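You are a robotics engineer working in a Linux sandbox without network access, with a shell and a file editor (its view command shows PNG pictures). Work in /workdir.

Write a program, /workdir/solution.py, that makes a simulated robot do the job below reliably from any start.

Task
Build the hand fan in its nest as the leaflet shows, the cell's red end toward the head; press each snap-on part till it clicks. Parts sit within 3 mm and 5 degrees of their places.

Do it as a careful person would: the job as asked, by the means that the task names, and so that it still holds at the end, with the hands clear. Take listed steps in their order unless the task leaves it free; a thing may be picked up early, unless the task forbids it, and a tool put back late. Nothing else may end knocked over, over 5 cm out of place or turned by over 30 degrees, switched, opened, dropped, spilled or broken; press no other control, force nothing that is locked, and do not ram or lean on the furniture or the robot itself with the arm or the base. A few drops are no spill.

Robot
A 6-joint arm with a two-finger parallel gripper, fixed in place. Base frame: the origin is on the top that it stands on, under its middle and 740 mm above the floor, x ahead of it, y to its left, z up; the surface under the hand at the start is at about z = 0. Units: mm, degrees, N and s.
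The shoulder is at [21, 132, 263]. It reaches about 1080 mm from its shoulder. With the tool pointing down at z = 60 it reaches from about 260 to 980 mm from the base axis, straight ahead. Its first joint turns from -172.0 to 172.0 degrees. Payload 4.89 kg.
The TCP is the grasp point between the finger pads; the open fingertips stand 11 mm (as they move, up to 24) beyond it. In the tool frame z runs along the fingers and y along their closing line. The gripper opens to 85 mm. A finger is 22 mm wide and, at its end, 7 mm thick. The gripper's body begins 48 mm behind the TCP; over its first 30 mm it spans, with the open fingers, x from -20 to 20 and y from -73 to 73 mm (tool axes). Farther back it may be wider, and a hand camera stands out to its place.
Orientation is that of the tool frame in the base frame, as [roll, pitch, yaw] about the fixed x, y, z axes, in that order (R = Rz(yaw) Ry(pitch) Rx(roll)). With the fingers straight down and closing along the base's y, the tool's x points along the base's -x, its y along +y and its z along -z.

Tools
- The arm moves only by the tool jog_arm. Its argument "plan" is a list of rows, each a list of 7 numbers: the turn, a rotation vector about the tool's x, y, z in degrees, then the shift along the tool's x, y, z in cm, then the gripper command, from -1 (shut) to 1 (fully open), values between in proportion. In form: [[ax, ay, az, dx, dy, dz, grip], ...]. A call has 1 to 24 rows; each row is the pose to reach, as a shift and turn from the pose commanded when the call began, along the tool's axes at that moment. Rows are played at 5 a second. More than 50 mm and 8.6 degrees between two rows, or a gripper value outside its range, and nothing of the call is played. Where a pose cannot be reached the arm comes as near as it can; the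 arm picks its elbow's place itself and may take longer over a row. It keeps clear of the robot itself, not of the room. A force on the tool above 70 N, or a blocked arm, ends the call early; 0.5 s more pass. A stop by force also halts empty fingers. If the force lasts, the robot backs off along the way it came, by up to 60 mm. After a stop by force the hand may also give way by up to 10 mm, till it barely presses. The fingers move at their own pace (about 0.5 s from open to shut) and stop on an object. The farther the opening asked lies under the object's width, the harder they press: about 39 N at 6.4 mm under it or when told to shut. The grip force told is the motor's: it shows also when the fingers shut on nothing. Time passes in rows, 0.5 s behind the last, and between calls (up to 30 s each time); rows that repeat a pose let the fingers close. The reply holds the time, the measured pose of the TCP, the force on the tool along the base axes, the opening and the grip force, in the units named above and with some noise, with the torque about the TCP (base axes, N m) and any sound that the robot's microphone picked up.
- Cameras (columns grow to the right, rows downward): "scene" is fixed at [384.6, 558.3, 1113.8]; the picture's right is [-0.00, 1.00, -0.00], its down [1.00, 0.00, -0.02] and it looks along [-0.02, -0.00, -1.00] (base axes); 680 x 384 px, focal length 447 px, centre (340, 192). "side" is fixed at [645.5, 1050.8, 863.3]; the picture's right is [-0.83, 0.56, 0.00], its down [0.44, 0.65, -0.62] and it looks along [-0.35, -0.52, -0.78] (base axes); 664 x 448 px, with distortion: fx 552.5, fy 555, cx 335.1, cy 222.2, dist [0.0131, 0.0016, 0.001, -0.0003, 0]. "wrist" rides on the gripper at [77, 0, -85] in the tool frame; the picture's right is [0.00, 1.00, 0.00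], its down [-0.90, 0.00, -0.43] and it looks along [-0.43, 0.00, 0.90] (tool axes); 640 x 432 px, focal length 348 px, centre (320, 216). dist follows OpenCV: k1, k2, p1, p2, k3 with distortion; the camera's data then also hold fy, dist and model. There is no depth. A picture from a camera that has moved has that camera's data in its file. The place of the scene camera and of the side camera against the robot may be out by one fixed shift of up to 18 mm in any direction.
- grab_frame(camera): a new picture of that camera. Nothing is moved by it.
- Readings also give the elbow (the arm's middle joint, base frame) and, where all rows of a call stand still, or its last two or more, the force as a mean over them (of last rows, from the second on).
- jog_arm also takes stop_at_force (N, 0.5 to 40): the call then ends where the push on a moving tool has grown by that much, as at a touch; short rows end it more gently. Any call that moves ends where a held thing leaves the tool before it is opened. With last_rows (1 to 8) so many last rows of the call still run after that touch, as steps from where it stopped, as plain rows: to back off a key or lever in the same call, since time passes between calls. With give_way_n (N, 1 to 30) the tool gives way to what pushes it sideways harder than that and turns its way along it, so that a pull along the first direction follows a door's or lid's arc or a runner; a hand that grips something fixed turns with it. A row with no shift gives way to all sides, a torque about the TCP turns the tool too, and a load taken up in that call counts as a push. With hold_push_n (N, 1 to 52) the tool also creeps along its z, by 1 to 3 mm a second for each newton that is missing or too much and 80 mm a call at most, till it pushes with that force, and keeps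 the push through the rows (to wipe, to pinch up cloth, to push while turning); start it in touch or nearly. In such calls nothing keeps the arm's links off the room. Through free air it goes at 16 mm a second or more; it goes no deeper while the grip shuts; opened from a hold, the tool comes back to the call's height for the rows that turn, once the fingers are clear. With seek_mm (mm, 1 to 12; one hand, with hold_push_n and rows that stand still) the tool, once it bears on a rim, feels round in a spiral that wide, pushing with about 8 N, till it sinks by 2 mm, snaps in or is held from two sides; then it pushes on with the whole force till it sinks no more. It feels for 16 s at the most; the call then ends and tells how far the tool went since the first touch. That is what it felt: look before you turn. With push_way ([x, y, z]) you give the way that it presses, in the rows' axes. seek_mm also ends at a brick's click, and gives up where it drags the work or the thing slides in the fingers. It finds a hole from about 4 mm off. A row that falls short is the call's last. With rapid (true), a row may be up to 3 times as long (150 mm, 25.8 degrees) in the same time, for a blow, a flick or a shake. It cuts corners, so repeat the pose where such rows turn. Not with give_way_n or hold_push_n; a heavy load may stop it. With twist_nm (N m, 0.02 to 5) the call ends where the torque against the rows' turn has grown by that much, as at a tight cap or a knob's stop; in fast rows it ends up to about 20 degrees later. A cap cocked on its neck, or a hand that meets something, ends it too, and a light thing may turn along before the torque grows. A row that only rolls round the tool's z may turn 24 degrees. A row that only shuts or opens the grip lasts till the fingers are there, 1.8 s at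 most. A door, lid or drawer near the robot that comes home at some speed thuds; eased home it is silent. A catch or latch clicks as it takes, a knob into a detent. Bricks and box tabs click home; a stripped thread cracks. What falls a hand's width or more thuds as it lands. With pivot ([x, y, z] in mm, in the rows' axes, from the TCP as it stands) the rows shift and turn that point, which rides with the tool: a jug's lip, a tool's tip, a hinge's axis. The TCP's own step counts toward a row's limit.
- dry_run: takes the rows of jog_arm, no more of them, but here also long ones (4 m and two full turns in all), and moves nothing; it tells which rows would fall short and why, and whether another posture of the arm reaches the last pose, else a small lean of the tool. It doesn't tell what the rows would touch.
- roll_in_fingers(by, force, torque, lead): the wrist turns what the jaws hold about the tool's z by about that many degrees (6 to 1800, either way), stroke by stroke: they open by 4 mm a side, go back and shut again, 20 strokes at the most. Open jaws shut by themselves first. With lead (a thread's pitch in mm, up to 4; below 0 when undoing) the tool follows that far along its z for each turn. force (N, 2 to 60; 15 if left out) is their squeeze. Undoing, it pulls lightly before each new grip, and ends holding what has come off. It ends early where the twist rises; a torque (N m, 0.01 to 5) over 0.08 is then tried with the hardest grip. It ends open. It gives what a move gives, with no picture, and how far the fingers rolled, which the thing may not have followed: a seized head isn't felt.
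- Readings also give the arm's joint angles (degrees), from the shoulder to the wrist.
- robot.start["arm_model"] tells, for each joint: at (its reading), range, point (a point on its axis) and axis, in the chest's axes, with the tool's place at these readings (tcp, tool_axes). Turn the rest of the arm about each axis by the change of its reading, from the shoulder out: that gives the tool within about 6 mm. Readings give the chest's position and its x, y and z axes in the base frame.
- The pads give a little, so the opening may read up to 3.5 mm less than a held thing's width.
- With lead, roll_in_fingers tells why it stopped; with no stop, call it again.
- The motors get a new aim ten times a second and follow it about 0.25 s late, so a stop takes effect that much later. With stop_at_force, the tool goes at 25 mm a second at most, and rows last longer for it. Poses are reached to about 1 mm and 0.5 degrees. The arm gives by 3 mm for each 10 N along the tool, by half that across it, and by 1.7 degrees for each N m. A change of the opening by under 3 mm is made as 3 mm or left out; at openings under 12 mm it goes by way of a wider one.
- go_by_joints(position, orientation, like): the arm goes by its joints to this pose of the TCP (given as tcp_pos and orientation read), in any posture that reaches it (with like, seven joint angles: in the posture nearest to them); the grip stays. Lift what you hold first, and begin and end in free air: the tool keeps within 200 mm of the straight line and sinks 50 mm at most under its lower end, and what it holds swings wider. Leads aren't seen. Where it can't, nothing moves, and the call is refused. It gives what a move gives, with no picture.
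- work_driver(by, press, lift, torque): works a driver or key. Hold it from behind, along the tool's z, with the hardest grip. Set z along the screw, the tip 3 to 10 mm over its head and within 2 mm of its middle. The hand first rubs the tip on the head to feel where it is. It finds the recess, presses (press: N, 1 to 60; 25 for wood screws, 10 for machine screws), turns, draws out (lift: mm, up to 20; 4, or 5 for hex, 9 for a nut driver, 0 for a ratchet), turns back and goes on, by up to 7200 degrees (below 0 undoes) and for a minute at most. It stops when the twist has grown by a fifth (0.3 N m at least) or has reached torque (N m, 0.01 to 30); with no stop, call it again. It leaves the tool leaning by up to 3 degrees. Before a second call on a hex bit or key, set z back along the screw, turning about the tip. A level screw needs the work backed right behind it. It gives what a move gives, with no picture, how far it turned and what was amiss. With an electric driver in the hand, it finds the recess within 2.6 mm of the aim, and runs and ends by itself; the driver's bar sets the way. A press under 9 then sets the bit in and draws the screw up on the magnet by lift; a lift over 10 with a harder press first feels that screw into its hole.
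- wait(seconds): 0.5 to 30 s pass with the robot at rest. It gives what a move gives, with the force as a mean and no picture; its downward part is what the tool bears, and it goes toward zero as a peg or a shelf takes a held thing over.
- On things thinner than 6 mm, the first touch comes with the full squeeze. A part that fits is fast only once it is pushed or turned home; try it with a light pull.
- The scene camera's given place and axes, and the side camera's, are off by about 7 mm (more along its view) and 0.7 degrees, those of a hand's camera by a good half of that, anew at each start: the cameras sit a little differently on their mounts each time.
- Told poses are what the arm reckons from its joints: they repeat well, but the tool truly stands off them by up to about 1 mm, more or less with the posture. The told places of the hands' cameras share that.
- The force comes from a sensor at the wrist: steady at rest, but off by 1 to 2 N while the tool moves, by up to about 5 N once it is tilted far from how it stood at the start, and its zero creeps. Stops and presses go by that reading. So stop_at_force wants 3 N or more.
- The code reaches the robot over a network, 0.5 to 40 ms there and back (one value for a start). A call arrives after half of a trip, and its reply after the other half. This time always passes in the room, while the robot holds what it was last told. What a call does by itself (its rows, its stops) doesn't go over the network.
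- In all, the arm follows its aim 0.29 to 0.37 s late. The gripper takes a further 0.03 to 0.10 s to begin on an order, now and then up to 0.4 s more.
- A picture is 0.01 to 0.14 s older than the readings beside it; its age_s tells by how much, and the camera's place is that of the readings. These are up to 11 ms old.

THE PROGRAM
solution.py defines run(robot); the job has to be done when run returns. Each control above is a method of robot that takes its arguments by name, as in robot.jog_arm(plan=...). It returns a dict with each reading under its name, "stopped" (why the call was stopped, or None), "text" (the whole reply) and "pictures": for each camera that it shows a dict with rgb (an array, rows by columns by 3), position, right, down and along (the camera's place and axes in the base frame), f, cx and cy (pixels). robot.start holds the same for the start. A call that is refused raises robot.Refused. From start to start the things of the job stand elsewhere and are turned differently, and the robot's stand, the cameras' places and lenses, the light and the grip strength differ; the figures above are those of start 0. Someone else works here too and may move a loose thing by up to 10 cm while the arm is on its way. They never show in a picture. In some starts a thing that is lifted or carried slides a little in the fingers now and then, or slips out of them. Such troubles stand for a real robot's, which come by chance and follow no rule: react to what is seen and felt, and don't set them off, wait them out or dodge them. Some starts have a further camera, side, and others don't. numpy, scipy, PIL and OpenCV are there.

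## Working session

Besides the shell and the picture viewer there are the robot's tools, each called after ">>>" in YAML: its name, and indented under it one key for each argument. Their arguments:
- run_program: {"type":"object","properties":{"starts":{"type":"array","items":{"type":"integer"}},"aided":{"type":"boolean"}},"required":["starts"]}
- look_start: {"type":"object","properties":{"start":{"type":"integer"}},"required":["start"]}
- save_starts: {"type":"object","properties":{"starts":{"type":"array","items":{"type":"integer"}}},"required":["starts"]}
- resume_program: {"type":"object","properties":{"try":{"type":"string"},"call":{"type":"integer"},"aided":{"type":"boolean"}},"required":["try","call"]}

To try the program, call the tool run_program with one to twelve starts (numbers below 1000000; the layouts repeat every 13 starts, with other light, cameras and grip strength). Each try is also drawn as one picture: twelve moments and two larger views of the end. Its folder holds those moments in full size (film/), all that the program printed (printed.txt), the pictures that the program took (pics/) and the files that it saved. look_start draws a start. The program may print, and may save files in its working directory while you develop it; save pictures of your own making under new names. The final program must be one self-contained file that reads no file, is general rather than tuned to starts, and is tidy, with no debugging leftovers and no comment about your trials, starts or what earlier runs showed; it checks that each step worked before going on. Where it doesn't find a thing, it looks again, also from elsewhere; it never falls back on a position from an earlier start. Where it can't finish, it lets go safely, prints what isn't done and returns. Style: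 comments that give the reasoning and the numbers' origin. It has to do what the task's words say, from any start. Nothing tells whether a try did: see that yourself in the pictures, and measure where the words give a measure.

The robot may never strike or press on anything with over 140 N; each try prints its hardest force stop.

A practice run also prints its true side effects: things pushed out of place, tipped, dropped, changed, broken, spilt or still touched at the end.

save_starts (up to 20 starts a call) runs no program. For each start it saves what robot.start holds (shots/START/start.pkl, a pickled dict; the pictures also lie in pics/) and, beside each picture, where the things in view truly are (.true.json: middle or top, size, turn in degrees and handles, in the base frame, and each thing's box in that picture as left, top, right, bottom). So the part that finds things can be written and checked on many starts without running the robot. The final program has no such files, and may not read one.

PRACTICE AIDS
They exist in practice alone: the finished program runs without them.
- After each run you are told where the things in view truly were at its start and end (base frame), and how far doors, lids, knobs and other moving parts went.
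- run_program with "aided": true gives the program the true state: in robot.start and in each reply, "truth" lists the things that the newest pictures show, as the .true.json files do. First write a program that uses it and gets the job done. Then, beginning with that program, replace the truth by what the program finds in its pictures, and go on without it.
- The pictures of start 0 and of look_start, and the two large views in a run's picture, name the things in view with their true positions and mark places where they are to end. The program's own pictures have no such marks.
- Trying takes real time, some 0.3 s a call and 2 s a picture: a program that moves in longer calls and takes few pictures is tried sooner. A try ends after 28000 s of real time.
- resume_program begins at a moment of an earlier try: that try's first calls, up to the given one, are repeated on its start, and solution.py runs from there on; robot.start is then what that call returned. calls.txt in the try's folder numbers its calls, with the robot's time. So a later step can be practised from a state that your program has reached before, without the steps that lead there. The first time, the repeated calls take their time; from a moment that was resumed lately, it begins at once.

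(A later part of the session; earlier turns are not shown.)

```bash
cd /workdir; grep -v "dry would" runs/074_start214/log.txt | sed -n '128,150p' | cut -c1-220; echo ......; grep -v "dry would" runs/074_start217/log.txt | sed -n '/== tail/,+32p' | cut -c1-220; ls runs/074_start214 runs/074_start214/pics | head -20; cat dev/wrap.py
```

```text
  take tail False False gap 85.1 call 601
  take tail False False gap 85.1 call 601
  SHOVE tail from [ -9.13 289.59  55.52] to [ -7.7 300.4  55.5] lean 0 F [0.  0.3 0.2]
>>> tail: the hand cannot get at the tail
>>> tail: no way leads there
>>> tail: no way leads there
>>> tail: no way leads there
>>> tail: no way leads there
>>> tail: no way leads there
>>> tail: no way leads there
>>> tail: no way leads there
>>> tail: no way leads there
>>> tail: no way leads there
>>> tail: no way leads there
>>> tail: no way leads there
>>> tail: no way leads there
>>> tail: no way leads there
>>> tail: no way leads there
>>> tail: no way leads there
>>> tail: no way leads there
>>> tail: no way leads there
>>> tail: no way leads there
>>> tail: no way leads there
......
== tail call 701 t 1008.8 MB 351
   fit sight TAIL ['141'] [ 783.86 -203.41    0.01] yaw 136.7 tilt [0. 0.] moved [ 3.04  6.91  0.    0.    0.   -9.  ] sup 0.00 tint 0.00
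>>> tail: the tail is no longer where it was seen
  FALLEN tail ['145', '146', '147', '148'] at [ 822.  -112.9   13.1] tilt 0 sup 0.68 true None None 48s
   fit sight TAIL ['149'] [ 815.55 -103.06    0.12] yaw 124.5 tilt [0. 0.] moved [ 0.12 -0.16  0.12  0.    0.    0.2 ] sup 0.67 tint 0.95
   fit sight TAIL ['150'] [ 815.88 -103.38    0.38] yaw 124.2 tilt [0. 0.] moved [-0.45 -0.09  0.26  0.    0.   -0.29] sup 0.57 tint 0.95
  take tail True lean 0 w 34 gap 34.4 call 738
   fit in_hand TAIL ['151'] [ 500.5  -243.66   56.55] yaw -89.7 tilt [0.32 0.44] moved [ 0.58  0.06 -0.02  0.05  0.4   0.25] sup 0.74 
   fit refit FAN ['151'] [ 500.65 -379.13   12.79] yaw -89.7 tilt [0.   0.07] moved [-0.26 -0.06  0.59  0.    0.07 -0.  ] sup 0.73 
  press 14.5(-1.6,-0.0)  gap 34.4
  press 13.5(0.2,0.3) 13.3(0.3,0.4)F6,-0,0 13.3(0.3,0.5)F8,-1,-0 13.2(0.2,0.4)F13,-0,1 13.2(0.2,0.5)F16,-1,0  gap 34.4
  press 14.0(1.0,-0.4) 13.3(0.3,0.3)F4,0,-2 13.3(0.3,0.4)F9,-1,-3 13.2(0.3,0.5)F11,-1,-3 13.2(0.2,0.4)F16,-1,-2  gap 34.4
  press 13.4(-1.0,-1.0) 13.2(-0.7,0.5)F6,-1,-1 13.1(-0.7,0.5)F9,-2,-1 13.1(-0.7,0.5)F14,-3,-3  gap 34.4
  press 13.3(0.2,-0.3) 13.2(0.2,1.1)F4,-0,-2 13.1(0.1,1.0)F8,0,-1 13.1(0.1,1.0)F11,-0,-1 13.0(0.0,1.0)F16,-2,-2  gap 34.4
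  press 13.3(-0.3,-0.3) 13.3(-0.3,-0.3)F6,-1,0 13.2(-0.3,-0.2)F9,-2,-1 13.2(-0.3,-0.2)F14,-3,-2 13.2(-0.2,-0.2)F16,-3,-2  gap 34.4
  press 13.4(-0.2,0.9) 13.2(0.4,0.2)F3,-1,1 13.2(0.4,0.3)F8,-2,-0 13.1(0.4,0.3)F11,-3,-1 13.1(0.3,0.3)F15,-2,0  gap 34.4
  press 13.4(0.3,-0.4) 13.2(-0.9,-0.5)F4,0,-1 13.1(-1.0,-0.4)F9,-0,-2 13.1(-0.9,-0.3)F11,-1,-3 13.0(-1.0,-0.4)F16,-0,-2  gap 34.4
  press 13.3(-0.8,1.4) 13.3(-0.9,0.3)F3,-0,0 13.2(-0.9,0.4)F8,-2,-1 13.2(-0.8,0.4)F11,-2,-2 13.1(-0.9,0.4)F16,-1,-0  gap 34.4
  press 14.5(0.6,-0.4) 13.3(-0.2,-1.1)F3,-1,-1 13.3(0.4,-0.4)F6,-2,-2 13.2(0.4,-0.3)F11,-2,-2 13.1(0.4,-0.4)F13,-1,-1 13.1(0.4,-0.4)F18,-2,-2  gap 34.4
  press 2.1(1.2,-0.2) 1.4(1.4,0.1)F4,0,-0 1.3(1.6,0.4)F6,0,-1  gap 34.4
   fit refit FAN ['152', '153', '154', '155'] [ 500.57 -379.5    12.03] yaw -89.7 tilt [-0.01  0.05] moved [ 0.37 -0.09 -0.17 -0.01  0.05 -0.03] sup 0.77 
   fit on_seat TAIL ['152', '153', '154', '155'] [ 500.2  -244.36   24.6 ] yaw -90.2 tilt [ 0.36 -2.23] moved [-0.33  0.33  0.17  0.34  1.26 -0.51] sup 0.40 
   before 0.20
  FALLEN tail ['156', '157', '158', '159'] at [ 500.4 -232.7   36.7] tilt 3 sup 0.39 true None None 43s
  FALLEN tail ['163', '164'] at [ 692.6 -528.4    7.2] tilt 56 sup 0.33 true None None 25s
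  FALLEN tail ['165', '166'] at [ 692.  -542.5    7.1] tilt 56 sup 0.29 true None None 26s
  FALLEN tail ['167', '168', '169'] at [ 704.1 -511.8   33.2] tilt 119 sup 0.37 true None None 37s
  find_all missing []
  find_all missing []
  FALLEN tail ['196', '197'] at [-11.8   0.   12.2] tilt 0 sup 0.00 true None None 0s
  FALLEN tail ['198', '199', '200'] at [-11.8   0.   12.2] tilt 0 sup 0.00 true None None 0s
  take tail False False gap 85.2 call 1028
   fit sight TAIL ['201'] [ 500.6  -245.24   25.62] yaw -90.1 tilt [ 0.54 -2.43] moved [ 0.62  0.14  0.49  0.49  0.08 -0.44] sup 0.48 
runs/074_start214:
001_find_nest_.jpg
001_find_nest_.pkl
002_calibrate_.jpg
002_calibrate_.pkl
003_calibrate_.jpg
003_calibrate_.pkl
004_calibrate_.jpg
004_calibrate_.pkl
005_calibrate_.jpg
005_calibrate_.pkl
006_overviews_.pkl
007_overviews_.pkl
008_overviews_.pkl
009_overviews_.pkl
010_overviews_.pkl
011_overviews_.pkl
012_overviews_.pkl
013_overviews_.pkl
014_take_shell.jpg

# ================= dev wrapper
import pickle,time as _time,traceback,sys
np.set_printoptions(suppress=True,precision=2,linewidth=200)
import builtins
_LOG=open('log.txt','w')
def log(*a): builtins.print(*a,file=_LOG,flush=True)
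def print(*a): builtins.print(*a); log('>>>',*a)
_D=dict(n=0,job=None,calls=0,truth={},W=None)
def _desc(T): return '%s yaw %.1f tilt %s'%(at(T),bearing(T[:3,0]),six_of(inv(flat(at(T),bearing(T[:3,0])))@T)[3:5])
def _flush(v):
    im=cv2.resize(v.rgb.astype(np.uint8),None,fx=2,fy=2,interpolation=cv2.INTER_CUBIC)
    for s,P in list(v.items.values())[-14:]:
        _,u,n=v.outline(s,P)
        if len(u):
            for p,d in zip(u,v.nearest_edges(u,n,1.5)):
                cv2.circle(im,tuple(np.round(((p+.5)*2-.5)*8).astype(int)),8,(255,0,255) if abs(d)<1 else (255,200,0),-1,cv2.LINE_AA,3)
    cv2.imwrite(v.name+'.jpg',im[:,:,::-1],[1,85])
def _tr(r):
    t=r.get('truth') or []
    return {x['name'].split()[-1].replace('loop','tail'):x for x in (t['things'] if isinstance(t,dict) else t)}
class _Robot:
    def __init__(s,r): s.r=r; s.start=r.start; s.Refused=r.Refused
    def __getattr__(s,k):
        def f(**kw):
            _D['calls']+=1; r=getattr(s.r,k)(**kw)
            if k=='grab_frame': _D['last']=r
            if k=='dry_run' and 'fall short' in r['text']: log('   dry',r['text'][:150].replace('\n',' '))
            if k=='jog_arm' and (r['stopped'] and 'as was asked' not in r['stopped'] or r.get('heard') not in (None,'snap')): log('   #%d'%_D['calls'],'STOP',r['stopped'],'HEARD',r.get('heard'),'F',r['wrist_force'],'gap',r['finger_gap'],'tcp',r['tcp_pos'])
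            return r
        return f
_look0=Surveyor.look
def _look(self):
    v=_look0(self); r=dict(_D['last']); r['finger_gap']=self.arm.gap; r['mount']=self.mount; r['tcp']=self.arm.pose; _D['n']+=1
    f=sys._getframe(1)
    while f.f_code.co_name in('view_from','<listcomp>','<dictcomp>','views_round','watch_nest'): f=f.f_back
    v.name='%03d_%s_%s'%(_D['n'],f.f_code.co_name,_D.get('part','')); v.items={}; r['things']={k:T for k,(s,T) in self.room.things.items()}
    r['load'],r['held'],r['call']=getattr(self,'load',None),getattr(self,'held',None),_D['calls']
    pickle.dump(r,open(v.name+'.pkl','wb')); t=_tr(r); _D['truth'].update(t)
    if r['load'] in t:
        x=t[r['load']]; log('   truth in hand',apply(inv(v.hand),x['centre']),'yaw %.0f'%((x['yaw']-bearing(v.hand[:3,0]))%360),'tilt',x.get('tilt'))
    return v
Surveyor.look=_look
_refine=refine
def _name(shape):
    return next((k for k,v in globals().items() if v is shape and k.isupper()),'FAN')
def _note(who,views,shape,T,R,s,extra=''):
    log('   fit',who,_name(shape),[getattr(v,'name','')[:3] for v in views],_desc(R),'moved',six_of(inv(T)@R),'sup %.2f'%s,extra)
    for v in views:
        if hasattr(v,'items'): v.items[_name(shape)]=(shape,R); _flush(v)
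def refine(views,shape,T,*a,**k):
    R,s=_refine(views,shape,T,*a,**k); who=sys._getframe(1).f_code.co_name
    if who=='on_seat' and views and views[0] in _D['job'].earlier.values(): log('   before %.2f'%s)
    elif who not in ('<listcomp>','<genexpr>','measure','best','measure_fallen') and not (who=='calibrate' and len(views)==1): _note(who,views,shape,T,R,s)
    return R,s
_measure=measure
def measure(views,look,T,*a):
    R,s=_measure(views,look,T,*a); who=sys._getframe(1).f_code.co_name
    if who=='sight': _note(who,views,look.shape,T,R,s,'tint %.2f'%views[0].tint(coloured(look,R),look.colour) if look.colour else '')
    return R,s
def _trace(cls,name,before=None,after=None):
    f=getattr(cls,name)
    def g(self,*a,**k):
        if before: before(self,*a)
        r=f(self,*a,**k)
        if after: after(self,r,*a)
        return r
    setattr(cls,name,g)
def _inst(self,n):
    _D['part']=n; log('==',n,'call',_D['calls'],'t',self.arm.reading['time'],'MB',__import__('resource').getrusage(0).ru_maxrss//1024)
    pickle.dump(dict(mount=self.mount,things={k:T for k,(s,T) in self.room.things.items()},loose=self.loose,stations=self.stations,call=_D['calls']),open(f'state_{n}.pk','wb'))
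_trace(Builder,'install',_inst)
_trace(Builder,'__init__',None,lambda s,r,*a:_D.update(job=s))
_trace(Builder,'aim',None,lambda s,W,*a:_D.update(W=W))
_trace(Builder,'push_home',lambda s,n:(log('  push_home'),_D.update(W=s.room['fan']@PARTS[n].seat@grip_at(PARTS[n].x,PARTS[n].top,0,180).tool)))
def _press0(s,W,*a): _D['steps']=[]; _D['PW']=W
def _call1(s,r,*a):
    if _D.get('steps') is not None:
        j=_D['job']; R=j.room['fan' if 'fan' in j.room.things else 'nest'][:3,:3]; d=(at(s.pose)-at(_D['W']))@R; F=s.force@R
        _D['steps'].append((F[2],'%.1f(%.1f,%.1f)'%(d[2],d[0],d[1])+('F%.0f,%.0f,%.0f'%(F[2],F[0],F[1]) if F[2]>2.5 else '')))
def _ease0(s):
    S=_D.get('steps')
    if S:
        k=next((i for i,x in enumerate(S) if x[0]>2.5),len(S)); S=[x[1] for x in S[max(0,k-1):]]
        log('  press',' '.join(S if len(S)<9 else S[:5]+['..']+S[-3:]),'CLICK'*s.clicked,'gap',s.gap)
    _D['steps']=None
def _letgo0(s):
    n=s.load
    if s.arm.clicked and 0:
        s.arm.ease(); v=s.look(); sh=LOOKS[n].shape
        T,a=_refine([v],sh,v.hand@s.held,(1.5,.5,.15,.3,.5,1),(5,3,2,1.5),v.hand@shift(z=20)); v.hide(sh,T)
        S,b=_refine([v],*s.room.things['fan'],(1.5,1.5,.7,.5,.5,1),(5,3,2,1.5)); v.items.update(a=(sh,T),b=(s.room.things['fan'][0],S)); _flush(v)
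        log('  BIAS',n,apply(inv(S@PARTS[n].seat),at(T)),'fan moved',six_of(inv(s.room['fan'])@S)[:3],'%.2f %.2f'%(a,b))
_trace(Builder,'press',_press0); _trace(Arm,'call',None,_call1); _trace(Handler,'let_go',_letgo0)
_trace(Arm,'ease',_ease0)
_trace(Surveyor,"check_neighbours",lambda s,*a:_D.update(nb={k:T for k,(_,T) in s.room.things.items()}),lambda s,r,*a:[log("   neighbour",k,six_of(inv(T)@s.room[k])) for k,T in _D["nb"].items() if apart(T,s.room[k])[0]>2])
_trace(Handler,'take',None,lambda s,r,n,g:log('  take',n,r,r and 'lean %.0f w %.0f'%(slope(-s.arm.goal[:3,2]),s.width),'gap',s.arm.gap,'call',_D['calls']))
_trace(Handler,'put_aside',None,lambda s,r,*a:log('  put aside',at(s.arm.goal)))
_trace(Surveyor,'find_all',None,lambda s,r,ns,v:log('  find_all missing',[n for n in ns if n not in s.room.things]))
_trace(Builder,'on_seat',None,lambda s,r,n:r and log('  on seat',n))
_mf=measure_fallen
def measure_fallen(views,masks,look,*a):
    t=_time.process_time(); T,s=_mf(views,masks,look,*a); C=apply(T,look.shape.corners); n=_name(look.shape).lower(); x=_D['truth'].get(n,{})
    log('  FALLEN',n,[v.name[:3] for v in views],'at',((C.min(0)+C.max(0))/2).round(1),'tilt %.0f'%np.degrees(np.arccos(np.clip(T[2,2],-1,1))),'sup %.2f'%s,'true',x.get('centre'),x.get('tilt'),'%.0fs'%(_time.process_time()-t))
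    for v in views: v.items[n]=(look.shape,T); _flush(v)
    return T,s
_run=run
def run(robot):
    t=_time.process_time()
    try: _run(_Robot(robot))
    except Exception: log(traceback.format_exc()); print('CRASH',traceback.format_exc()[-200:])
    j=_D['job']; log('mount',six_of(j.mount),'time',j.arm.reading['time'],'cpu %.0f'%(_time.process_time()-t),'pictures',_D['n'],'calls',_D['calls'])
    pickle.dump(dict(mount=j.mount,things={k:T for k,(s,T) in j.room.things.items()}),open('final.pkl','wb'))
_trace(Handler,'shove',None,lambda s,r,n:log('  SHOVE',n,'from',s.failed and at(s.failed[-1]),'to',at(s.arm.pose),'lean %.0f'%slope(-s.arm.goal[:3,2]),'F',s.arm.force))
```

```bash
cd /workdir; cat src/a_geo.py src/b_shape.py src/c_models.py
```

```text
"""Builds the hand fan in its nest, in the leaflet's order.

The hand camera is first calibrated against the nest, and all things are found by fitting models of their edges to
its pictures. Each part is measured again from close by, picked up, measured in the fingers in one picture with the
shell, and pressed home till the microphone hears it click. The shell and the board, which only rest in their places,
are checked in pictures. A part that is moved, slides in the fingers or falls is looked for, set right and taken again;
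one that lies where no grip gets at it is first pushed clear.
"""
import collections
import contextlib
import copy
import functools
import itertools

import cv2
import numpy as np
from scipy.spatial import ConvexHull
from scipy.spatial.transform import Rotation

# ---------------------------------------------------------------- geometry
# Poses are 4 x 4 matrices; lengths are in mm and angles in degrees.

X, Y, Z = np.eye(3)
inv = np.linalg.inv
norm = np.linalg.norm


def unit(v):
    return np.asarray(v, float) / norm(v)


def pose(place=(0, 0, 0), axes=np.eye(3)):
    T = np.eye(4)
    T[:3, :3], T[:3, 3] = axes, place
    return T


def shift(x=0, y=0, z=0):
    return pose((x, y, z))


def turn(axis, degrees):
    return pose(axes=Rotation.from_rotvec(unit(axis) * degrees, degrees=True).as_matrix())


def nudge(six):
    """The pose for a shift (first three numbers) and a rotation vector (last three)."""
    return pose(six[:3], Rotation.from_rotvec(six[3:], degrees=True).as_matrix())


def six_of(T):
    return np.r_[T[:3, 3], Rotation.from_matrix(T[:3, :3]).as_rotvec(degrees=True)]


def apply(T, points):
    return np.asarray(points, float) @ T[:3, :3].T + T[:3, 3]


def at(T):
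    return T[:3, 3].copy()


def heading(degrees):
    return np.array([np.cos(np.radians(degrees)), np.sin(np.radians(degrees)), 0])


def bearing(v):
    return np.degrees(np.arctan2(v[1], v[0]))


def slope(v):
    """The angle between a direction and straight up."""
    return np.degrees(np.arctan2(norm(v[:2]), v[2]))


def flat(place, yaw, z=0):
    """The upright pose at height z over or under a place."""
    return shift(place[0], place[1], z) @ turn(Z, yaw)


def apart(A, B):
    """Distance and angle between two poses."""
    six = six_of(inv(A) @ B)
    return norm(six[:3]), norm(six[3:])


DOWN = turn(X, 180)  # fingers straight down, closing along y, the camera on the +x side


# ---------------------------------------------------------------- shapes

def rectangle(x0, x1, y0, y1, z):
    return np.array([(x0, y0, z), (x1, y0, z), (x1, y1, z), (x0, y1, z)], float)


def box(x0, x1, y0, y1, z0, z1):
    return np.vstack([rectangle(x0, x1, y0, y1, z0), rectangle(x0, x1, y0, y1, z1)])


def circle(radius, z, x=0, y=0):
    sides = int(np.clip(3 * radius, 12, 64))
    # Widened so that the middles of the sides, where edges are sampled, lie on the circle.
    radius = radius / np.cos(np.pi / sides)
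    return np.array([radius * heading(360 * k / sides) + (x, y, z) for k in range(sides)])


def cylinder(radius, z0, z1, x=0, y=0):
    return np.vstack([circle(radius, z0, x, y), circle(radius, z1, x, y)])


def faces(corners):
    """The planes that bound the convex hull of the corners."""
    return np.unique(ConvexHull(corners).equations.round(5), axis=0)


def hidden(points, eye, solids):
    """Which points lie in, or seen from the eye behind, one of the convex solids."""
    result = np.zeros(len(points), bool)
    for planes in solids:
        # Each solid is shrunk by 0.15 mm so that it does not hide its own edges.
        a = points @ planes[:, :3].T + planes[:, 3] + 0.15
        b = planes[:, :3] @ eye + planes[:, 3] + 0.15
        crossing = a / np.where(a == b, 1e-9, a - b)
        enters = np.where(a > 0, np.where(b < a, crossing, 9), 0).max(1)
        leaves = np.where((b > 0) & (b > a), crossing, 1).min(1)
        result |= enters < leaves
    return result


class Shape:
    """A thing's edges, sampled at a spacing, and the room that it takes.

    solids are convex pieces, given by their corners, whose edges show; marks and undersides are loops of edges on
    faces that look up and down; screens only hide edges. The room is that of the solids and screens, or the bulk.
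    """

    def __init__(self, spacing, solids=(), marks=(), screens=(), undersides=(), bulk=()):
        samples = []

        def edge(a, b, left, right, sharp):
            count = max(1, round(norm(b - a) / spacing))
            for k in range(count):
                samples.append([*(a + (b - a) * (k + 0.5) / count), *unit(b - a), *left, *right, sharp])

        for corners in solids:
            hull = ConvexHull(corners)
            normals = hull.equations[:, :3]
            for i, j in ((i, j) for i, row in enumerate(hull.neighbors) for j in row if i < j):
                if normals[i] @ normals[j] < 0.99999:
                    a, b = corners[np.intersect1d(hull.simplices[i], hull.simplices[j])]
                    # Two faces that both show differ enough in shade only at a bend of over 50 degrees.
                    edge(a, b, normals[i], normals[j], normals[i] @ normals[j] < 0.64)
        for loops, normal in ((marks, Z), (undersides, -Z)):
            for a, b in (side for loop in loops for side in zip(loop, np.roll(loop, -1, axis=0))):
                edge(a, b, normal, normal, True)
        self.samples = np.array(samples)
        self.solids = [faces(corners) for corners in (*solids, *screens)]
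        self.bodies = list(bulk) or [*solids, *screens]
        self.corners = np.vstack(self.bodies)
        self.middle = (self.corners.min(0) + self.corners.max(0)) / 2
        self.radius = norm(self.corners - self.middle, axis=1).max()

    def placed(self, T):
        return [apply(T, body) for body in self.bodies]

    def plus(self, other, T):
        """This shape with another fixed to it at the pose T."""
        both = copy.copy(self)
        points, *directions, sharp = np.split(other.samples, [3, 6, 9, 12], axis=1)
        moved = np.hstack([apply(T, points), *(d @ T[:3, :3].T for d in directions), sharp])
        both.samples = np.vstack([self.samples, moved])
        both.solids = self.solids + [planes @ inv(T) for planes in other.solids]
        both.bodies = self.bodies + other.placed(T)
        both.corners = np.vstack(both.bodies)
        return both

    def edges(self, eye):
        """Points and directions of the edges that show from the eye (in the shape's frame)."""
        points, tangents, left, right, sharp = np.split(self.samples, [3, 6, 9, 12], axis=1)
        first, second = (((eye - points) * n).sum(1) > 0 for n in (left, right))
        shows = (first != second) | (first & (sharp[:, 0] > 0))
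        shows[shows] = ~hidden(points[shows], eye, self.solids)
        return points[shows], tangents[shows]


# ---------------------------------------------------------------- the things
# Sizes were measured in calibrated pictures. Unless noted, a thing's origin is the middle of its
# underside, z is up, and x points toward the fan's head once the thing is fitted.

def extruded(x0, x1, profile):
    """A bar along x whose cross-section is the (y, z) profile and its mirror image."""
    return np.array([(x, sign * y, z) for x in (x0, x1) for sign in (1, -1) for y, z in profile])


def chamfered(radius, z0, z1, chamfer, x=0):
    return np.vstack([cylinder(radius, z0, z1 - chamfer, x), circle(radius - chamfer, z1, x)])


# The robot's own slab, pedestal and pole, in the base frame.
STAND = Shape(50, [box(-110, 150, -215, 130, 68, 104), cylinder(100, 0, 68, 30)])
POLE = cylinder(30, 104, 700, -70, -170)
# Nest: origin on the bench under the ring's centre.
NEST_TOP = 12.2
NEST_PIECES = [box(-185, 59.8, -64.7, 64.7, 0, NEST_TOP), cylinder(50, NEST_TOP, 22.2),
               box(-67, -53, -18.3, 18.3, NEST_TOP, 23)]
NEST = Shape(3, NEST_PIECES, bulk=NEST_PIECES + [box(-135, -122, 18 * s, 28 * s, 0, 33) for s in (1, -1)])
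# Leaflet: origin at the middle of its front foot; it leans back, toward +x, by 35 degrees.
LEAFLET = Shape(6, marks=[np.array([(0, -210, 1), (0, 210, 1), (185, 210, 265), (185, -210, 265)])],
                bulk=[box(0.7 * (z - 12), 193, -210, 210, 0, z) for z in range(12, 277, 12)])
REST = Shape(3, [box(-101, 101, -52, 52, 0, 6), box(-76, -64, -22, 22, 6, 16.5)])
# Shell: origin under the head's centre. Its rim and the top of its handle are what shows well. The head is a bowl:
# a flat floor with the motor's cup, a slope (two rings of wedges) and an upright wall (a third).
BOWL = [np.array([r * heading(a + side) + z * Z for side in (0, 15) for r, z in section])
        for section in ([(31, 0), (36, 0), (36, 10)], [(36, 0), (36, 10), (41, 20), (41, 8)],
                        [(41, 8), (41, 43), (46, 43)]) for a in range(0, 360, 15)]
BOWL += [cylinder(31, 0, 4.5), cylinder(15.4, 4.5, 8.5)]
TROUGH = [box(-135, -44, -18.1, 18.1, 11, 15), box(-140, -133, -18.1, 18.1, 11, 26),
          *(box(-135, -44, 16.3 * s, 18.1 * s, 11, 26) for s in (1, -1))]
SHELL = Shape(2, [np.vstack([circle(46.1, 42.6), circle(46, 37.4)])],
              [circle(40.9, 43.4), rectangle(-135.3, -47, -18.1, 18.1, 26.1),
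               rectangle(-133.2, -47, -16.3, 16.3, 26.1)],
              [cylinder(44, 14, 41.9)], bulk=BOWL + TROUGH)
MOTOR = Shape(1, [np.vstack([circle(11.6, 0), circle(11.95, 15.8)]), cylinder(1, 17, 24)], [circle(3.15, 16.7)])
BLADE = np.array([(-2.3, 10.9, 8.9), (-8, 18.5, 9), (-11.6, 23.7, 9), (-12.4, 27.8, 9), (-11.3, 32.3, 9),
                  (-6.9, 33.4, 7.7), (0, 34.3, 5.4), (7.6, 33, 3.3), (12.2, 27.7, 2.6), (13.6, 20.7, 2.6),
                  (11.4, 14.8, 2.6), (7, 8.4, 2.2)])
BLADES, HUB = [apply(turn(Z, 72 * k), BLADE) for k in range(5)], chamfered(10.9, 0, 17.5, 0.9)
ROTOR = Shape(1.5, [], BLADES + [circle(10, 17.5)], [HUB], BLADES + [circle(10.9, 0)], [HUB, cylinder(34.5, 2, 9.2)])
# Board: upright, its chamfered edge down and its components toward -x.
SOCKET = box(-4, -0.8, -4.25, 4.25, 11.2, 17.6)
BOARD = Shape(1, [extruded(-0.8, 0.8, [(12, 0), (13, 1), (13, 19.8)]), SOCKET], screens=[box(-5, -0.8, -8, 8, 2, 8)])
# Of a board that stands in a slot, only the top edge and the socket under it show clearly.
BOARD_TOP = Shape(1, [SOCKET], [rectangle(-0.8, 0.8, -13, 13, 19.8)], BOARD.bodies[:1])
# Cell: origin at its centre, the red end toward +x.
CELL = Shape(1.5, [apply(turn(Y, 90), chamfered(9.1, 19, 32.5, 0.5)),
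                   apply(turn(Y, -90), chamfered(9.1, -19, 32.5, 0.5))])
COVER = Shape(1.5, [extruded(-44.4, 44.4, [(18.1, 3.4), (18.1, 9), (16, 12.8), (11.3, 14.8)]),
                    chamfered(3, 14.8, 20.5, 0.6, 20.1)], [circle(0.9, 14.8, 2.1, y) for y in (-5, 0, 5)],
              undersides=[rectangle(-42.7, 44.4, -15.5, 15.5, 1)])
KNOB = Shape(1, [cylinder(8.1, 0, 9.3)], undersides=[circle(3.4, 0)])
# Tail loop: origin under the slotted face.
TAIL = Shape(1.2, [extruded(-10.1, 0, [(17, 0), (17, 19.9), (11.7, 24.3)]), box(-23.5, -18.4, -16.6, 16.6, 0, 8),
                   *(box(-18.4, -10.1, 13.6 * s, 16.6 * s, 0, 8) for s in (1, -1)), box(-0.1, 0, -3.3, 3.3, 0, 14)])
GUARD = Shape(2, [cylinder(40.2, 0.9, 3.9)], [circle(36.9, 3.9), circle(15.3, 3.7), circle(11, 12.9)],
              [chamfered(12, 3.7, 12.9, 1)], [circle(36.9, 0.9), circle(15.3, 0.9)])
CAP = Shape(1.2, [cylinder(16.1, 0, 10.3)], undersides=[circle(12.3, 0)])
# Cell holder: its slot for the board runs along x through two pairs of posts; four more posts keep the cell.
HOLDER = Shape(1.5, [box(-50, 50, -40, 40, 0, 6.2)]
               + [box(x, x + 5.3, 1.1 * s, 4 * s, 6.2, 14.3) for x in (-42, -15.2) for s in (1, -1)],
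               screens=[box(x, x + 2.5, 21 * s, 27.5 * s, 6.2, 14.3) for x in (11, 32) for s in (1, -1)])
SLOTS = [shift(-26, 0, 6.2) @ turn(Z, side) for side in (90, -90)]

# How the loose things lie about: their colour and the height at which most of it shows, the turn after which they
# look the same (0: any), their pose over a level frame, how far they may be off it in height, roll and pitch, the
# piece that has the colour, if not all of it has, and how far they can tip over when they fall.
Look = collections.namedtuple('Look', 'shape colour height period lying play patch tumble',
                              defaults=(shift(), (0.15, 0, 0), None, 180))
LOOKS = dict(
    # The shell may lie on the bench, on its rest or half on each.
    shell=Look(SHELL, 'grey', 33, 360, shift(z=2) @ turn(Y, -2), (3, 3, 4), tumble=30),
    rest=Look(REST, 'blue', 6, 360, tumble=0),
    holder=Look(HOLDER, 'blue', 6, 360, tumble=0),
    # The cell's sleeve is as green as the bench, so the cell is sought by its red end.
    cell=Look(CELL, 'red', 18, 360, shift(-25.75, 0, 9.2), patch=CELL.bodies[0]),
    rotor=Look(ROTOR, 'blue', 7, 72),
    knob=Look(KNOB, 'blue', 6, 0),
    guard=Look(GUARD, 'grey', 4, 0),
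    cover=Look(COVER, 'grey', 10, 360),
    cap=Look(CAP, 'grey', 6, 0),
    motor=Look(MOTOR, 'grey', 10, 0),
    tail=Look(TAIL, 'grey', 12, 360),
    # The board lies on its components, its top edge toward +x.
    board=Look(BOARD, 'green', 6, 360, shift(z=5.4) @ turn(Y, 4.5) @ turn(Z, 180) @ turn(Y, -90) @ shift(z=-10)))
BOARD_ON_BACK = shift(z=0.8) @ turn(Y, 90) @ shift(z=-10)
STANDING_BOARD = Look(BOARD_TOP, 'grey', 18, 360, patch=rectangle(-4, -0.8, -4.25, 4.25, 17.6))

# The parts in the leaflet's order. x, tips: where on the part the fingertips go, so that they stay clear of the
# shell; width: what the pads hold there; top: the height of the face to press on; seat: the part's pose in the
# shell (the shell's in the nest); mouth: its height there where it first comes near anything on the way down.
Part = collections.namedtuple('Part', 'x tips width top seat mouth')
PARTS = dict(
    shell=Part(-85, 13, 36.2, None, shift(0, 0, NEST_TOP), 24),
    motor=Part(0, 7, 23.9, 16, shift(0, 0, 4.5), 11),
    rotor=Part(0, 9.5, 21.6, 17.5, shift(0, 0, 21), 32),
    board=Part(-5, 13.5, 26, None, shift(-53.9, 0, 12.9), 26),
    cell=Part(0, -2, 18.2, 9.1, shift(-96.5, 0, 21.5), 33),
    cover=Part(0, 3.5, 36.2, 14.8, shift(-90.9, 0, 22.3), 31),
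    knob=Part(0, 2.5, 15.8, 9.3, shift(-70.8, 0, 36.4), 43),
    tail=Part(-12, 4, 34.4, 24.3, shift(-135.8, 0, 11), 37),
    guard=Part(0, 5.5, 24, 12.9, shift(0, 0, 39.1), 44),
    cap=Part(0, 2.5, 31.8, 10.3, shift(0, 0, 42.1), 52))


def all_round(z, width):
    return [(shift(z=z) @ turn(Z, yaw), width) for yaw in range(0, 180, 15)]


# Where a part can be pinched, however it lies: poses whose y axis runs from pad to pad, and the width there.
PINCHES = dict(
    shell=[(shift(x, 0, 20), 36.2) for x in (-85, -70, -105)],
    motor=all_round(8, 23.9) + all_round(13, 23.9) + all_round(3, 23.5)  # or by its end faces, beside the shaft
    + [(shift(z=8) @ turn(Z, yaw) @ shift(7) @ turn(X, 90), 16) for yaw in range(0, 360, 30)],
    rotor=all_round(14, 21.6) + all_round(6, 68),
    board=[(shift(z=z), 26) for z in (10, 4, 16)] + [(shift(0, y, 10) @ turn(X, 90), 19.8) for y in (0, -8, 8)]
    + [(shift(-3.4, 0, 14.4), 8.5), (shift(-3.4, 0, 9.8) @ turn(X, 90), 15.6)],
    cell=[(shift(x) @ turn(X, roll), 18.2) for x in (0, -15, 15) for roll in (0, 20, -20)],
    cover=[(shift(x, 0, 7), 36.2) for x in (0, -25, 30)] + [(shift(-10, 0, 7.4) @ turn(X, 90), 14.8)],
    knob=all_round(4.7, 15.8),
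    tail=[(shift(-5, 0, 10), 34.4), (shift(-17, 0, 4), 33.2), (shift(-11.75, 0, 4) @ turn(Z, 90), 23.5)],
    guard=all_round(9, 24) + all_round(2.4, 80.4),
    cap=all_round(5.2, 31.8))
```

```bash
cd /workdir; cat src/d_vision.py src/g_find.py
```

```text
# ---------------------------------------------------------------- pictures

# Maps of the bench cover all that the arm reaches, in cells of 2 mm; columns run along x and rows along y.
MESH, EXTENT, MAP = 2, 1100, (1101, 1101)


def cells(points):
    return ((np.asarray(points)[..., :2] + EXTENT) / MESH).round().astype(np.int32)


def disc(radius):
    size = 2 * round(radius / MESH) + 1
    return cv2.getStructuringElement(cv2.MORPH_ELLIPSE, (size, size))


# The hand camera in the tool frame, from the robot's data sheet.
CAMERA = pose((77, 0, -85), np.array([[0, 1, 0], [-0.90277, 0, -0.43013], [-0.43013, 0, 0.90277]]).T)


def reach_of_tips(gap):
    """How far the fingertips stand beyond the TCP: they swing on 57 mm links (11 mm open, 24.6 at most)."""
    return 11.2 + 0.96 * (np.sqrt(57.15 ** 2 - (gap / 2 - 4.9) ** 2) - 43.05)


def finger_boxes(gap):
    """Pad, finger and links of each side, as boxes in the tool frame."""
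    tip, y = reach_of_tips(gap), gap / 2
    side = [box(-11, 11, y, y + 7.5, tip - 38, tip),
            np.vstack([rectangle(-8, 8, y + 7, y + 9, tip - 10), box(-8, 8, y + 7, y + 21, tip - 55, tip - 22)]),
            np.vstack([rectangle(-19, 19, y - 1, y + 27, tip - 40), rectangle(-20, 20, 5, 73, -55)])]
    return [corners * (1, sign, 1) for corners in side for sign in (1, -1)]


class View:
    """A picture with its camera; for the hand camera, also the correction to its told pose, the TCP and the gap."""

    def __init__(self, picture, mount=np.eye(4), tcp=None, gap=None):
        self.rgb = picture['rgb'].astype(np.float32)
        self.size = np.array(self.rgb.shape[1::-1])
        axes = Rotation.from_matrix(np.array([picture[k] for k in ('right', 'down', 'along')]).T)
        self.told = pose(picture['position'], axes.as_matrix())
        if tcp is not None:
            # The told places of the camera and of the TCP disagree by up to 1 mm; moves go by the TCP's.
            self.told[:3, 3] += tcp - at(self.told @ inv(CAMERA))
        self.camera = self.told @ mount
        self.hand = self.told @ inv(CAMERA)
        self.focal = np.array([picture['f'], picture.get('fy', picture['f'])])
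        self.centre = np.array([picture['cx'], picture['cy']]) - 0.5
        self.robot = [POLE, *STAND.bodies, *(apply(self.hand, body) for body in (finger_boxes(gap) if gap else []))]
        self.screens = [faces(body) for body in self.robot]
        smooth = cv2.GaussianBlur(self.rgb, (0, 0), 0.7)
        self.slopes = [cv2.Sobel(smooth, -1, dx, 1 - dx, scale=1 / 8) for dx in (1, 0)]
        # Most of a picture is plain, so the median slope tells the grain; an edge has to stand well over it.
        self.faint = 0.8 + 2 * np.median(norm(self.slopes[0], axis=2))

    def hide(self, shape, T):
        """From now on, edges behind the shape at the pose T are not expected to show."""
        self.screens += [planes @ inv(T) for planes in shape.solids]

    def project(self, points, camera=None):
        local = apply(inv(self.camera if camera is None else camera), points)
        return self.centre + self.focal * local[..., :2] / np.maximum(local[..., 2:], 1)

    def inside(self, pixels, margin=3):
        return ((pixels > margin) & (pixels < self.size - 1 - margin)).all(-1)

    @property
    def matrix(self):
        """Takes points of the base frame to pixels, both in homogeneous form."""
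        return np.vstack([np.c_[np.diag(self.focal), self.centre], Z]) @ inv(self.camera)[:3]

    @property
    def rays(self):
        """The direction in which each pixel looks."""
        pixels = np.dstack(np.meshgrid(*map(np.arange, self.size)))
        return np.dstack([(pixels - self.centre) / self.focal, np.ones(self.size[::-1])]) @ self.camera[:3, :3].T

    def plan(self, image, z):
        """An image of this view's size redrawn on the map, as if all that it shows lay at the height z."""
        places = np.array([[MESH, 0, -EXTENT], [0, MESH, -EXTENT], [0, 0, z], [0, 0, 1]])
        return cv2.warpPerspective(image.astype(np.float32), self.matrix @ places, MAP,
                                   flags=cv2.INTER_LINEAR | cv2.WARP_INVERSE_MAP)

    def silhouette(self, bodies, brush=5):
        """Which pixels the convex bodies (corners in the base frame) take up, painted with a brush that wide."""
        mask = np.zeros(self.size[::-1], np.uint8)
        for body in bodies:
            depth = apply(inv(self.camera), body)[:, 2] - 10
            ahead = body[depth > 0]
            # What reaches behind the camera is cut off 10 mm before it.
            cuts = [a + (b - a) * p / (p - q) for a, p in zip(ahead, depth[depth > 0])
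                    for b, q in zip(body[depth <= 0], depth[depth <= 0])]
            if len(ahead):
                cv2.fillConvexPoly(mask, cv2.convexHull(self.project([*ahead, *cuts]).round().astype(np.int32)), 1)
        return cv2.dilate(mask, np.ones((brush, brush))) > 0

    def colours(self):
        """For each pixel, from 0 to 1, how much it looks like each material; brightness does not count."""
        r, g, b = np.log(cv2.GaussianBlur(self.rgb, (0, 0), 0.8) + 5).transpose(2, 0, 1)

        def over(value, limit):
            return np.clip(0.5 + (value - limit) / 0.1, 0, 1)

        # As (r - g, b - g) the bench reads about (-0.6, -0.17), white and grey (0, 0), the blue things (-0.4, 0.3
        # or more) and the board (-0.6, -0.35). Glare draws each toward white. The board's green is only some 0.16
        # yellower than the bench's, which colour casts could undo, so it is judged against the bench.
        yellow = g - b + 0.25 * (r - g)
        bench = np.median(np.append(yellow[(g - r > 0.3) & (g > b)], 0))
        return dict(grey=over(r - g, -0.17) * over(g - r, -0.35) * over(g - b, -0.12), red=over(r - g, 0.45),
                    blue=over(b - g, 0.08), green=over(yellow - bench, 0.09) * over(g - r, 0.17))

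    def off_hue(self, mask):
        """For each pixel, from 0 to 1, how much it is greener than most of the mask, which shows a dark blue plate."""
        r, g, b = cv2.GaussianBlur(self.rgb, (0, 0), 0.8).transpose(2, 0, 1)
        # Neither shade nor glare alters this angle. It is 19 degrees on the plates and 25 to 30 on the blue parts.
        hue = np.degrees(np.arctan2(g - r, b - r))
        return np.clip((hue - np.median(hue[mask]) - 3) / 2, 0, 1)

    def clarity(self):
        """How well each pixel shows the bench: best straight under the camera, not at all behind the robot."""
        steepness = np.maximum(-self.rays[..., 2] / norm(self.rays, axis=2), 0)
        return steepness.astype(np.float32) ** 8 * (steepness > 0.5) * ~self.silhouette(self.robot)

    def tint(self, bodies, colour):
        """The share of the bodies' silhouette that has the colour, as far as the robot leaves it in sight."""
        mask = self.silhouette(bodies, 1) & ~self.silhouette(self.robot)
        return self.colours[colour][mask].sum() / (mask.sum() + 10)

    def brightness(self, points):
        """How bright the picture is at the points; 1 is where its brightest twentieth begins."""
        columns, rows = np.clip(self.project(points).round(), 0, self.size - 1).astype(int).T
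        return (np.median(self.rgb[rows, columns]) + 1) / np.percentile(self.rgb, 95)

    def outline(self, shape, T):
        """The shape's edge points that should show, with their pixels and the edges' normals there."""
        points, tangents = shape.edges(apply(inv(T), at(self.camera)))
        pixels = self.project(apply(T, points))
        along = self.project(apply(T, points + 0.1 * tangents)) - pixels
        normals = along[:, ::-1] * (-1, 1) / (norm(along, axis=1, keepdims=True) + 1e-9)
        keep = self.inside(pixels) & ~hidden(apply(T, points), at(self.camera), self.screens)
        return points[keep], pixels[keep], normals[keep]

    def changes(self, earlier):
        """For each pixel, from 0 to 1, how much it shows something else than an earlier view from the same place."""
        places = at(self.camera) + self.rays * (25 - self.camera[2, 3]) / self.rays[..., 2:]
        then = cv2.remap(earlier.rgb, earlier.project(places).astype(np.float32), None, cv2.INTER_LINEAR,
                         borderMode=cv2.BORDER_REPLICATE)
        # The shell's play in the nest may have moved its edges and its fine grille by a pixel or two.
        now, then = (np.log(cv2.GaussianBlur(rgb, (0, 0), 1.5) + 25) for rgb in (self.rgb, then))
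        now -= np.median(now - then, axis=(0, 1))  # the exposure varies
        excess = now - np.clip(now, cv2.erode(then, np.ones((3, 3))), cv2.dilate(then, np.ones((3, 3))))
        # A change of hue cannot be a shadow, so it counts threefold.
        change = abs(excess).max(2) + 2 * np.ptp(excess, axis=2)
        return np.clip(change / 0.15 - 0.3, 0, 1) * ~self.silhouette(self.robot)

    def keep(self, mask):
        """Forgets all edges but those in or next to the mask."""
        mask = cv2.dilate(mask.astype(np.uint8), np.ones((5, 5)))[..., None]
        self.slopes = [slope * mask for slope in self.slopes]

    def directions(self, blur=0):
        """The edges' directions as double angles: a match scores 1, texture averages 0, and contrast hardly counts."""
        gx, gy = self.slopes
        xx, xy, yy = (gx * gx).sum(2), (gx * gy).sum(2), (gy * gy).sum(2)
        field = np.dstack([xx - yy, 2 * xy]) / (xx + yy + 4 * self.faint ** 2)[..., None]
        return cv2.GaussianBlur(field, (0, 0), blur) if blur else field

    def nearest_edges(self, pixels, normals, reach):
        """For each pixel, the offset along its normal to the best edge within reach (nan if none)."""
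        steps = np.arange(-reach - 0.5, reach + 0.6, 0.5)
        where = (pixels[:, None] + steps[:, None] * normals[:, None]).astype(np.float32)
        gx, gy = (cv2.remap(g, where, None, cv2.INTER_CUBIC) for g in self.slopes)
        nx, ny = normals.T[:, :, None, None]
        across, along = norm(gx * nx + gy * ny, axis=2), norm(gx * ny - gy * nx, axis=2)
        before, here, after = across[:, :-2], across[:, 1:-1], across[:, 2:]
        peak = (here >= before) & (here > after) & (here > self.faint) & (here > 1.5 * along[:, 1:-1])
        merit = peak * here / (here + 3 * self.faint) * (1 - 0.6 * (steps[1:-1] / reach) ** 2)
        best = np.arange(len(pixels)), merit.argmax(1)
        vertex = 0.25 * (before - after)[best] / np.minimum((before - 2 * here + after)[best], -1e-6)
        return np.where(peak[best], steps[1:-1][best[1]] + vertex, np.nan)


def lattice(radius, step, height=0):
    """Shifts a step apart, within a radius sideways and a height up and down."""
    level, upright = (np.arange(-(span // step), span // step + 1) * step for span in (radius, height))
    return np.array([p for p in itertools.product(level, level, upright) if norm(p[:2]) <= radius])


def distinct(pixels):
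    """The numbers of those pixels that are left when each square of four keeps one."""
    return np.sort(np.unique(pixels // 2 @ (1, 1000), return_index=True)[1])


def search(views, shape, guesses, shifts, blur=0):
    """Tries each guess with all the shifts; gives the poses whose edges best follow the pictures', best first."""
    fields, results = [view.directions(blur) for view in views], []
    for T in guesses:
        scores = np.zeros(len(shifts))
        for view, field in zip(views, fields):
            points, pixels, normals = view.outline(shape, T)
            count = len(distinct(pixels))
            if count:
                some = distinct(pixels)[np.linspace(0, count - 1, min(count, 160 // len(views))).astype(int)]
                lens = view.matrix.astype(np.float32)
                starts, steps = lens[:, :3] @ apply(T, points[some]).T + lens[:, 3:], lens[:, :3] @ shifts.T
                u, v, w = starts.astype(np.float32)[:, :, None] + steps.astype(np.float32)[:, None]
                nx, ny = normals[some].T
                found = cv2.remap(field, u / w, v / w, cv2.INTER_LINEAR)
                scores += ((nx * nx - ny * ny) @ found[..., 0] + 2 * nx * ny @ found[..., 1]) * count / len(some)
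        results.append((scores.max(), pose(shifts[scores.argmax()]) @ T))
    return [T for _, T in sorted(results, key=lambda result: -result[0])]


def refine(views, shape, T, freedom, reaches=(3, 2, 1.5), frame=None, mount_freedom=(0,) * 6, seen=None):
    """Fits the shape's pose to the edges in the views.

    freedom holds how far the pose may plausibly be off along and about each axis of the frame (0: not at all; the
    frame is the shape's own if none is given), mount_freedom the same for the hand camera, which is then corrected
    in the views. seen may give for each view the pose at which the shape appears in it, if that is far from T.
    Gives the pose and the support: the share of the shape's edges that the pictures show within a pixel.
    """
    spread = np.r_[freedom, mount_freedom].astype(float)
    free = np.flatnonzero(spread)
    cameras = [view.camera for view in views]
    frame = T if frame is None else frame
    x, support = np.zeros(12), 0

    def moved(x):
        return frame @ nudge(x[:6]) @ inv(frame) @ T

    for reach in reaches:
        pairs, expected = [], 0
        for view, camera, start in zip(views, cameras, seen or [moved(x)] * len(views)):
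            points, pixels, normals = view.outline(shape, start)
            expected += len(points)
            if len(points):
                offsets = view.nearest_edges(pixels, normals, reach)
                ok = ~np.isnan(offsets)
                pairs.append((view, camera, points[ok], (pixels * normals).sum(1)[ok] + offsets[ok], normals[ok]))
        if sum(len(pair[2]) for pair in pairs) < 12:
            return T, 0

        def misses(x):
            placed, mount = moved(x), nudge(x[6:])
            return np.concatenate([(view.project(apply(placed, points), camera @ mount) * normals).sum(1) - found
                                   for view, camera, points, found, normals in pairs])

        for _ in range(4):
            r = misses(x)
            J = np.stack([(misses(x + 0.01 * np.eye(12)[i]) - r) / 0.01 for i in free], axis=1)
            # Cauchy weights drop false edges. Neighbouring samples err alike, so 40 count as independent per view.
            scale = max(0.4, reach / 4, np.median(np.abs(r)))
            w = min(1, 40 * len(views) / len(r)) / (0.4 ** 2 * (1 + (r / scale) ** 2))
            x[free] -= np.linalg.solve(J.T @ (w[:, None] * J) + np.diag(spread[free] ** -2),
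                                       J.T @ (w * r) + x[free] / spread[free] ** 2)
        for view, camera in zip(views, cameras):
            view.camera = camera @ nudge(x[6:])
        support, seen = (np.abs(misses(x)) < 1).sum() / expected, None
    return moved(x), support


# ---------------------------------------------------------------- finding things

def matches(correlate, yaws, distance, least, corner=(0, 0), mesh=MESH):
    """Scores and level poses of the peaks in the maps that correlate gives for each yaw, best first.

    The maps begin at the corner (a column and a row); peaks lie a distance apart and score over the least.
    """
    best, best_yaw = -1, 0
    for yaw in yaws:
        scores = correlate(yaw)
        best, best_yaw = np.maximum(best, scores), np.where(scores > best, yaw, best_yaw)
    peaks = np.argwhere((best == cv2.dilate(best, np.ones((2 * distance // mesh + 1,) * 2))) & (best > least))
    found = [(best[tuple(peak)], flat(mesh * (peak[::-1] + corner) - EXTENT, best_yaw[tuple(peak)])) for peak in peaks]
    return sorted(found, key=lambda match: -match[0])


def nest_candidates(view):
    """Rough poses of the nest, best first: where a pale plate with a dark ring and two dark bars matches the map."""
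    shown = view.plan(np.ones(view.size[::-1]), 15)[::2, ::2] > 0.99
    pale = np.sqrt(view.plan(view.rgb.min(2), 15))[::2, ::2]
    pale[~shown] = np.median(pale[shown])
    ticks = np.arange(-160, 161, 2 * MESH)
    grid = np.dstack([*np.meshgrid(ticks, ticks), np.zeros((len(ticks),) * 2)])

    def correlate(yaw):
        x, y, _ = np.moveaxis(apply(shift(-62.5) @ turn(Z, -yaw), grid), 2, 0)
        r = np.hypot(x, y)
        dark = ((r > 35) & (r < 50)) | ((abs(x + 60) < 7) & (abs(y) < 18)) | ((abs(x + 128) < 7) & (abs(y) < 28))
        plate = (abs(x + 62.5) < 122.5) & (abs(y) < 65) & ~dark
        # The ring gets three times the weight, so that it counts about as much as the outline.
        weight = (abs(x + 62.5) < 140) * (abs(y) < 83) * (1 + 2 * (r < 60))
        weight = weight / weight.sum()
        pattern = plate - (weight * plate).sum()
        variance = cv2.filter2D(pale ** 2, -1, weight) - cv2.filter2D(pale, -1, weight) ** 2
        spread = np.sqrt((np.maximum(variance, 0) + 1) * (weight * pattern ** 2).sum())
        return shown * cv2.filter2D(pale, -1, weight * pattern) / spread

    # Other things correlate by 0.5 at the most.
    return [F @ shift(62.5) for _, F in matches(correlate, range(0, 360, 5), 60, 0.52, mesh=2 * MESH)]


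def mosaic(views, images, z):
    """The mean of the views' images on the map at the height z; pixels that are nan do not count."""
    total, weights = 0, 1e-4
    for view, image in zip(views, images):
        weight = view.clarity * ~np.isnan(image)
        total, weights = total + view.plan(weight * np.nan_to_num(image), z), weights + view.plan(weight, z)
    return total / weights


def coloured(look, T):
    """The bodies of a thing at the pose T that have its colour."""
    return look.shape.placed(T) if look.patch is None else [apply(T, look.patch)]


def candidates(patches, look, least):
    """Level poses at which the thing's footprint has the colour and the band around it has not, with their scores."""
    size = int(norm(look.shape.corners, axis=1).max() / MESH) + 8
    x, y, width, height = cv2.boundingRect(cv2.dilate((patches > 2 * least).astype(np.uint8), np.ones((21, 21))))
    if not width:
        return []
    patches = patches[y:y + height, x:x + width]

    def correlate(yaw):
        footprint = np.zeros((2 * size + 1,) * 2, np.float32)
        for body in coloured(look, turn(Z, yaw) @ look.lying):
            cv2.fillConvexPoly(footprint, cv2.convexHull((body[:, :2] / MESH + size).round().astype(np.int32)), 1)
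        band = cv2.dilate(footprint, disc(10)) - cv2.dilate(footprint, disc(2))
        pattern = footprint / footprint.sum() - band / band.sum()
        return cv2.filter2D(patches, -1, pattern, borderType=cv2.BORDER_CONSTANT)

    return matches(correlate, range(0, look.period or 1, 12), 16, least, (x, y))


def best_views(views, shape, T):
    """The one or two views that show most of the shape from nearest by."""
    def quality(view):
        corners = view.project(apply(T, shape.corners))
        columns, rows = corners[view.inside(corners)].astype(int).T
        return (view.clarity[rows, columns] ** 0.3).sum() / norm(at(view.camera) - at(T))

    views = sorted(views, key=quality, reverse=True)[:2]
    return [view for view in views if quality(view) >= 0.4 * quality(views[0])]


def measure(views, look, T, radius, swivel):
    """Fits a thing that lies within a radius and a swivel of the pose T; gives its pose and the support."""
    F = T @ inv(look.lying)
    yaws = range(-swivel, swivel + 1, 3) if look.period else (0,)
    heights, _, pitches = ((-play, 0, play) if play > 1 else (0,) for play in look.play)
    guesses = [F @ turn(Z, yaw) @ shift(z=z) @ turn(Y, pitch) @ look.lying
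               for yaw in yaws for z in heights for pitch in pitches]
    freedom = (4, 4, *look.play, 4 * bool(look.period))
    fits = [refine(views, look.shape, S, freedom, (4, 3, 2, 1.5), S @ inv(look.lying))
            for S in search(views[:1], look.shape, guesses, lattice(radius, 0.8))[:len(heights) + len(pitches) - 1]]
    return max(fits, key=lambda fit: fit[1], default=(T, 0))


def end_for_end(look, T):
    middle = pose(apply(T, look.shape.middle))
    return middle @ turn(Z, 180) @ inv(middle) @ T


def identify(views, look, F):
    """Fits a thing at a candidate's level pose, whose colour patch does not tell which end is which."""
    views = best_views(views, look.shape, F @ look.lying)
    if look.shape is CELL:
        return measure(views, look, F @ look.lying, 6, 180)
    ends = [F @ look.lying, end_for_end(look, F @ look.lying)][:1 + (look.period == 360)]
    return max((measure(views, look, T, 10, 36 if look.period < 360 else 12) for T in ends), key=lambda fit: fit[1])


def attitudes(look):
    """All the ways in which a thing may be turned, 15 degrees apart, or 12 mm at the ends of a long thing."""
    step = min(15, int(700 / look.shape.radius))
    spins = [turn(Y, -90)] if look.shape is CELL else [turn(Z, spin) for spin in range(0, look.period or 1, step)]
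    return [turn(Z, yaw) @ turn(Y, tilt) @ spin for tilt in range(0, look.tumble + 1, step) for spin in spins
            for yaw in np.linspace(0, 360, max(1, round(360 / step * np.sin(np.radians(tilt)))), endpoint=False)]


def evidence(views, shape, T):
    """The number of the shape's edge points that show, less half the number of those that should and do not."""
    total = 0
    for view in views:
        _, pixels, normals = view.outline(shape, T)
        if len(pixels):
            shows = abs(view.nearest_edges(pixels, normals, 1.5)) < 1
            total += len(distinct(pixels[shows])) - len(distinct(pixels[~shows])) / 2
    return total


def hole_in_sight(views, T):
    """Above 0 if the views show the dark hole in the underside of a knob at T, under 0 if they show a plain face."""
    hole, face = (apply(T, circle(radius, 0)) for radius in (1.2, 6))
    return sum(0.7 - view.brightness(hole) / view.brightness(face)
               for view in views if unit(at(T) - at(view.camera)) @ T[:3, 2] > 0.3)


def right_way_round(name, views, T):
    """Whether the cell's red end or the board's white socket is where the pose T has it; edges hardly tell that."""
    if name == 'cell':
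        return max(view.tint(coloured(LOOKS[name], T), 'red') for view in views) > 0.3
    # The socket's top reads 0.8 or more, the dark components at the board's other end 0.3 or less.
    socket = apply(T, rectangle(-3.2, -2.2, -3, 3, 17.6))
    return name != 'board' or np.median([view.brightness(socket) for view in views]) > 0.5


def measure_fallen(views, masks, look, places, anchor):
    """Fits a thing that may lie any way up, with its anchor point at that of the places which the masks show best."""
    shape, places = look.shape, places.reshape(-1, 3)
    size = shape.radius * views[0].focal[0] / views[0].camera[2, 3]  # in pixels
    votes = np.zeros(len(places))
    for view, mask in zip(views, masks):
        pixels = view.project(places)
        columns, rows = pixels[view.inside(pixels)].round().astype(int).T
        votes[view.inside(pixels)] += cv2.GaussianBlur(mask.astype(np.float32), (0, 0), size / 3)[rows, columns] ** 0.5
    if votes.max() < 0.2 * len(views):
        return shift(), 0
    guesses = [pose(places[votes.argmax()]) @ R @ pose(-anchor) for R in attitudes(look)]
    step = 1.5 + shape.radius / 25
    guesses = search(views, shape, guesses, lattice(5 * step, step, 6 * step), 1 + size / 25)[:60]
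    freedom = (5, 5, 5, 10 * (shape is not CELL), 10, 10 * bool(look.period))

    def best(guesses):
        guesses = search(views, shape, guesses, lattice(4, 1, 4), 1 + size / 60)[:30]
        fits = [refine(views, shape, T, freedom, (7, 5, 3, 2, 1.5), T @ pose(shape.middle)) for T in guesses]
        return max(fits, key=lambda fit: evidence(views, shape, fit[0]))[0]

    # Many a part has nearly the same outline when it is turned over or end for end.
    T = best(guesses)
    flips = [pose(shape.middle) @ turn(axis, 180) @ pose(-shape.middle) for axis in (X, Y, Z)]
    T = best([T] + [shift(z=z) @ T @ flip for flip in flips for z in (-5, 0, 5)])
    if shape is KNOB:
        T = max((T, T @ flips[0]), key=lambda T: hole_in_sight(views, T))
    return refine(views, shape, T, freedom, (2, 1.5), T @ pose(shape.middle))
```

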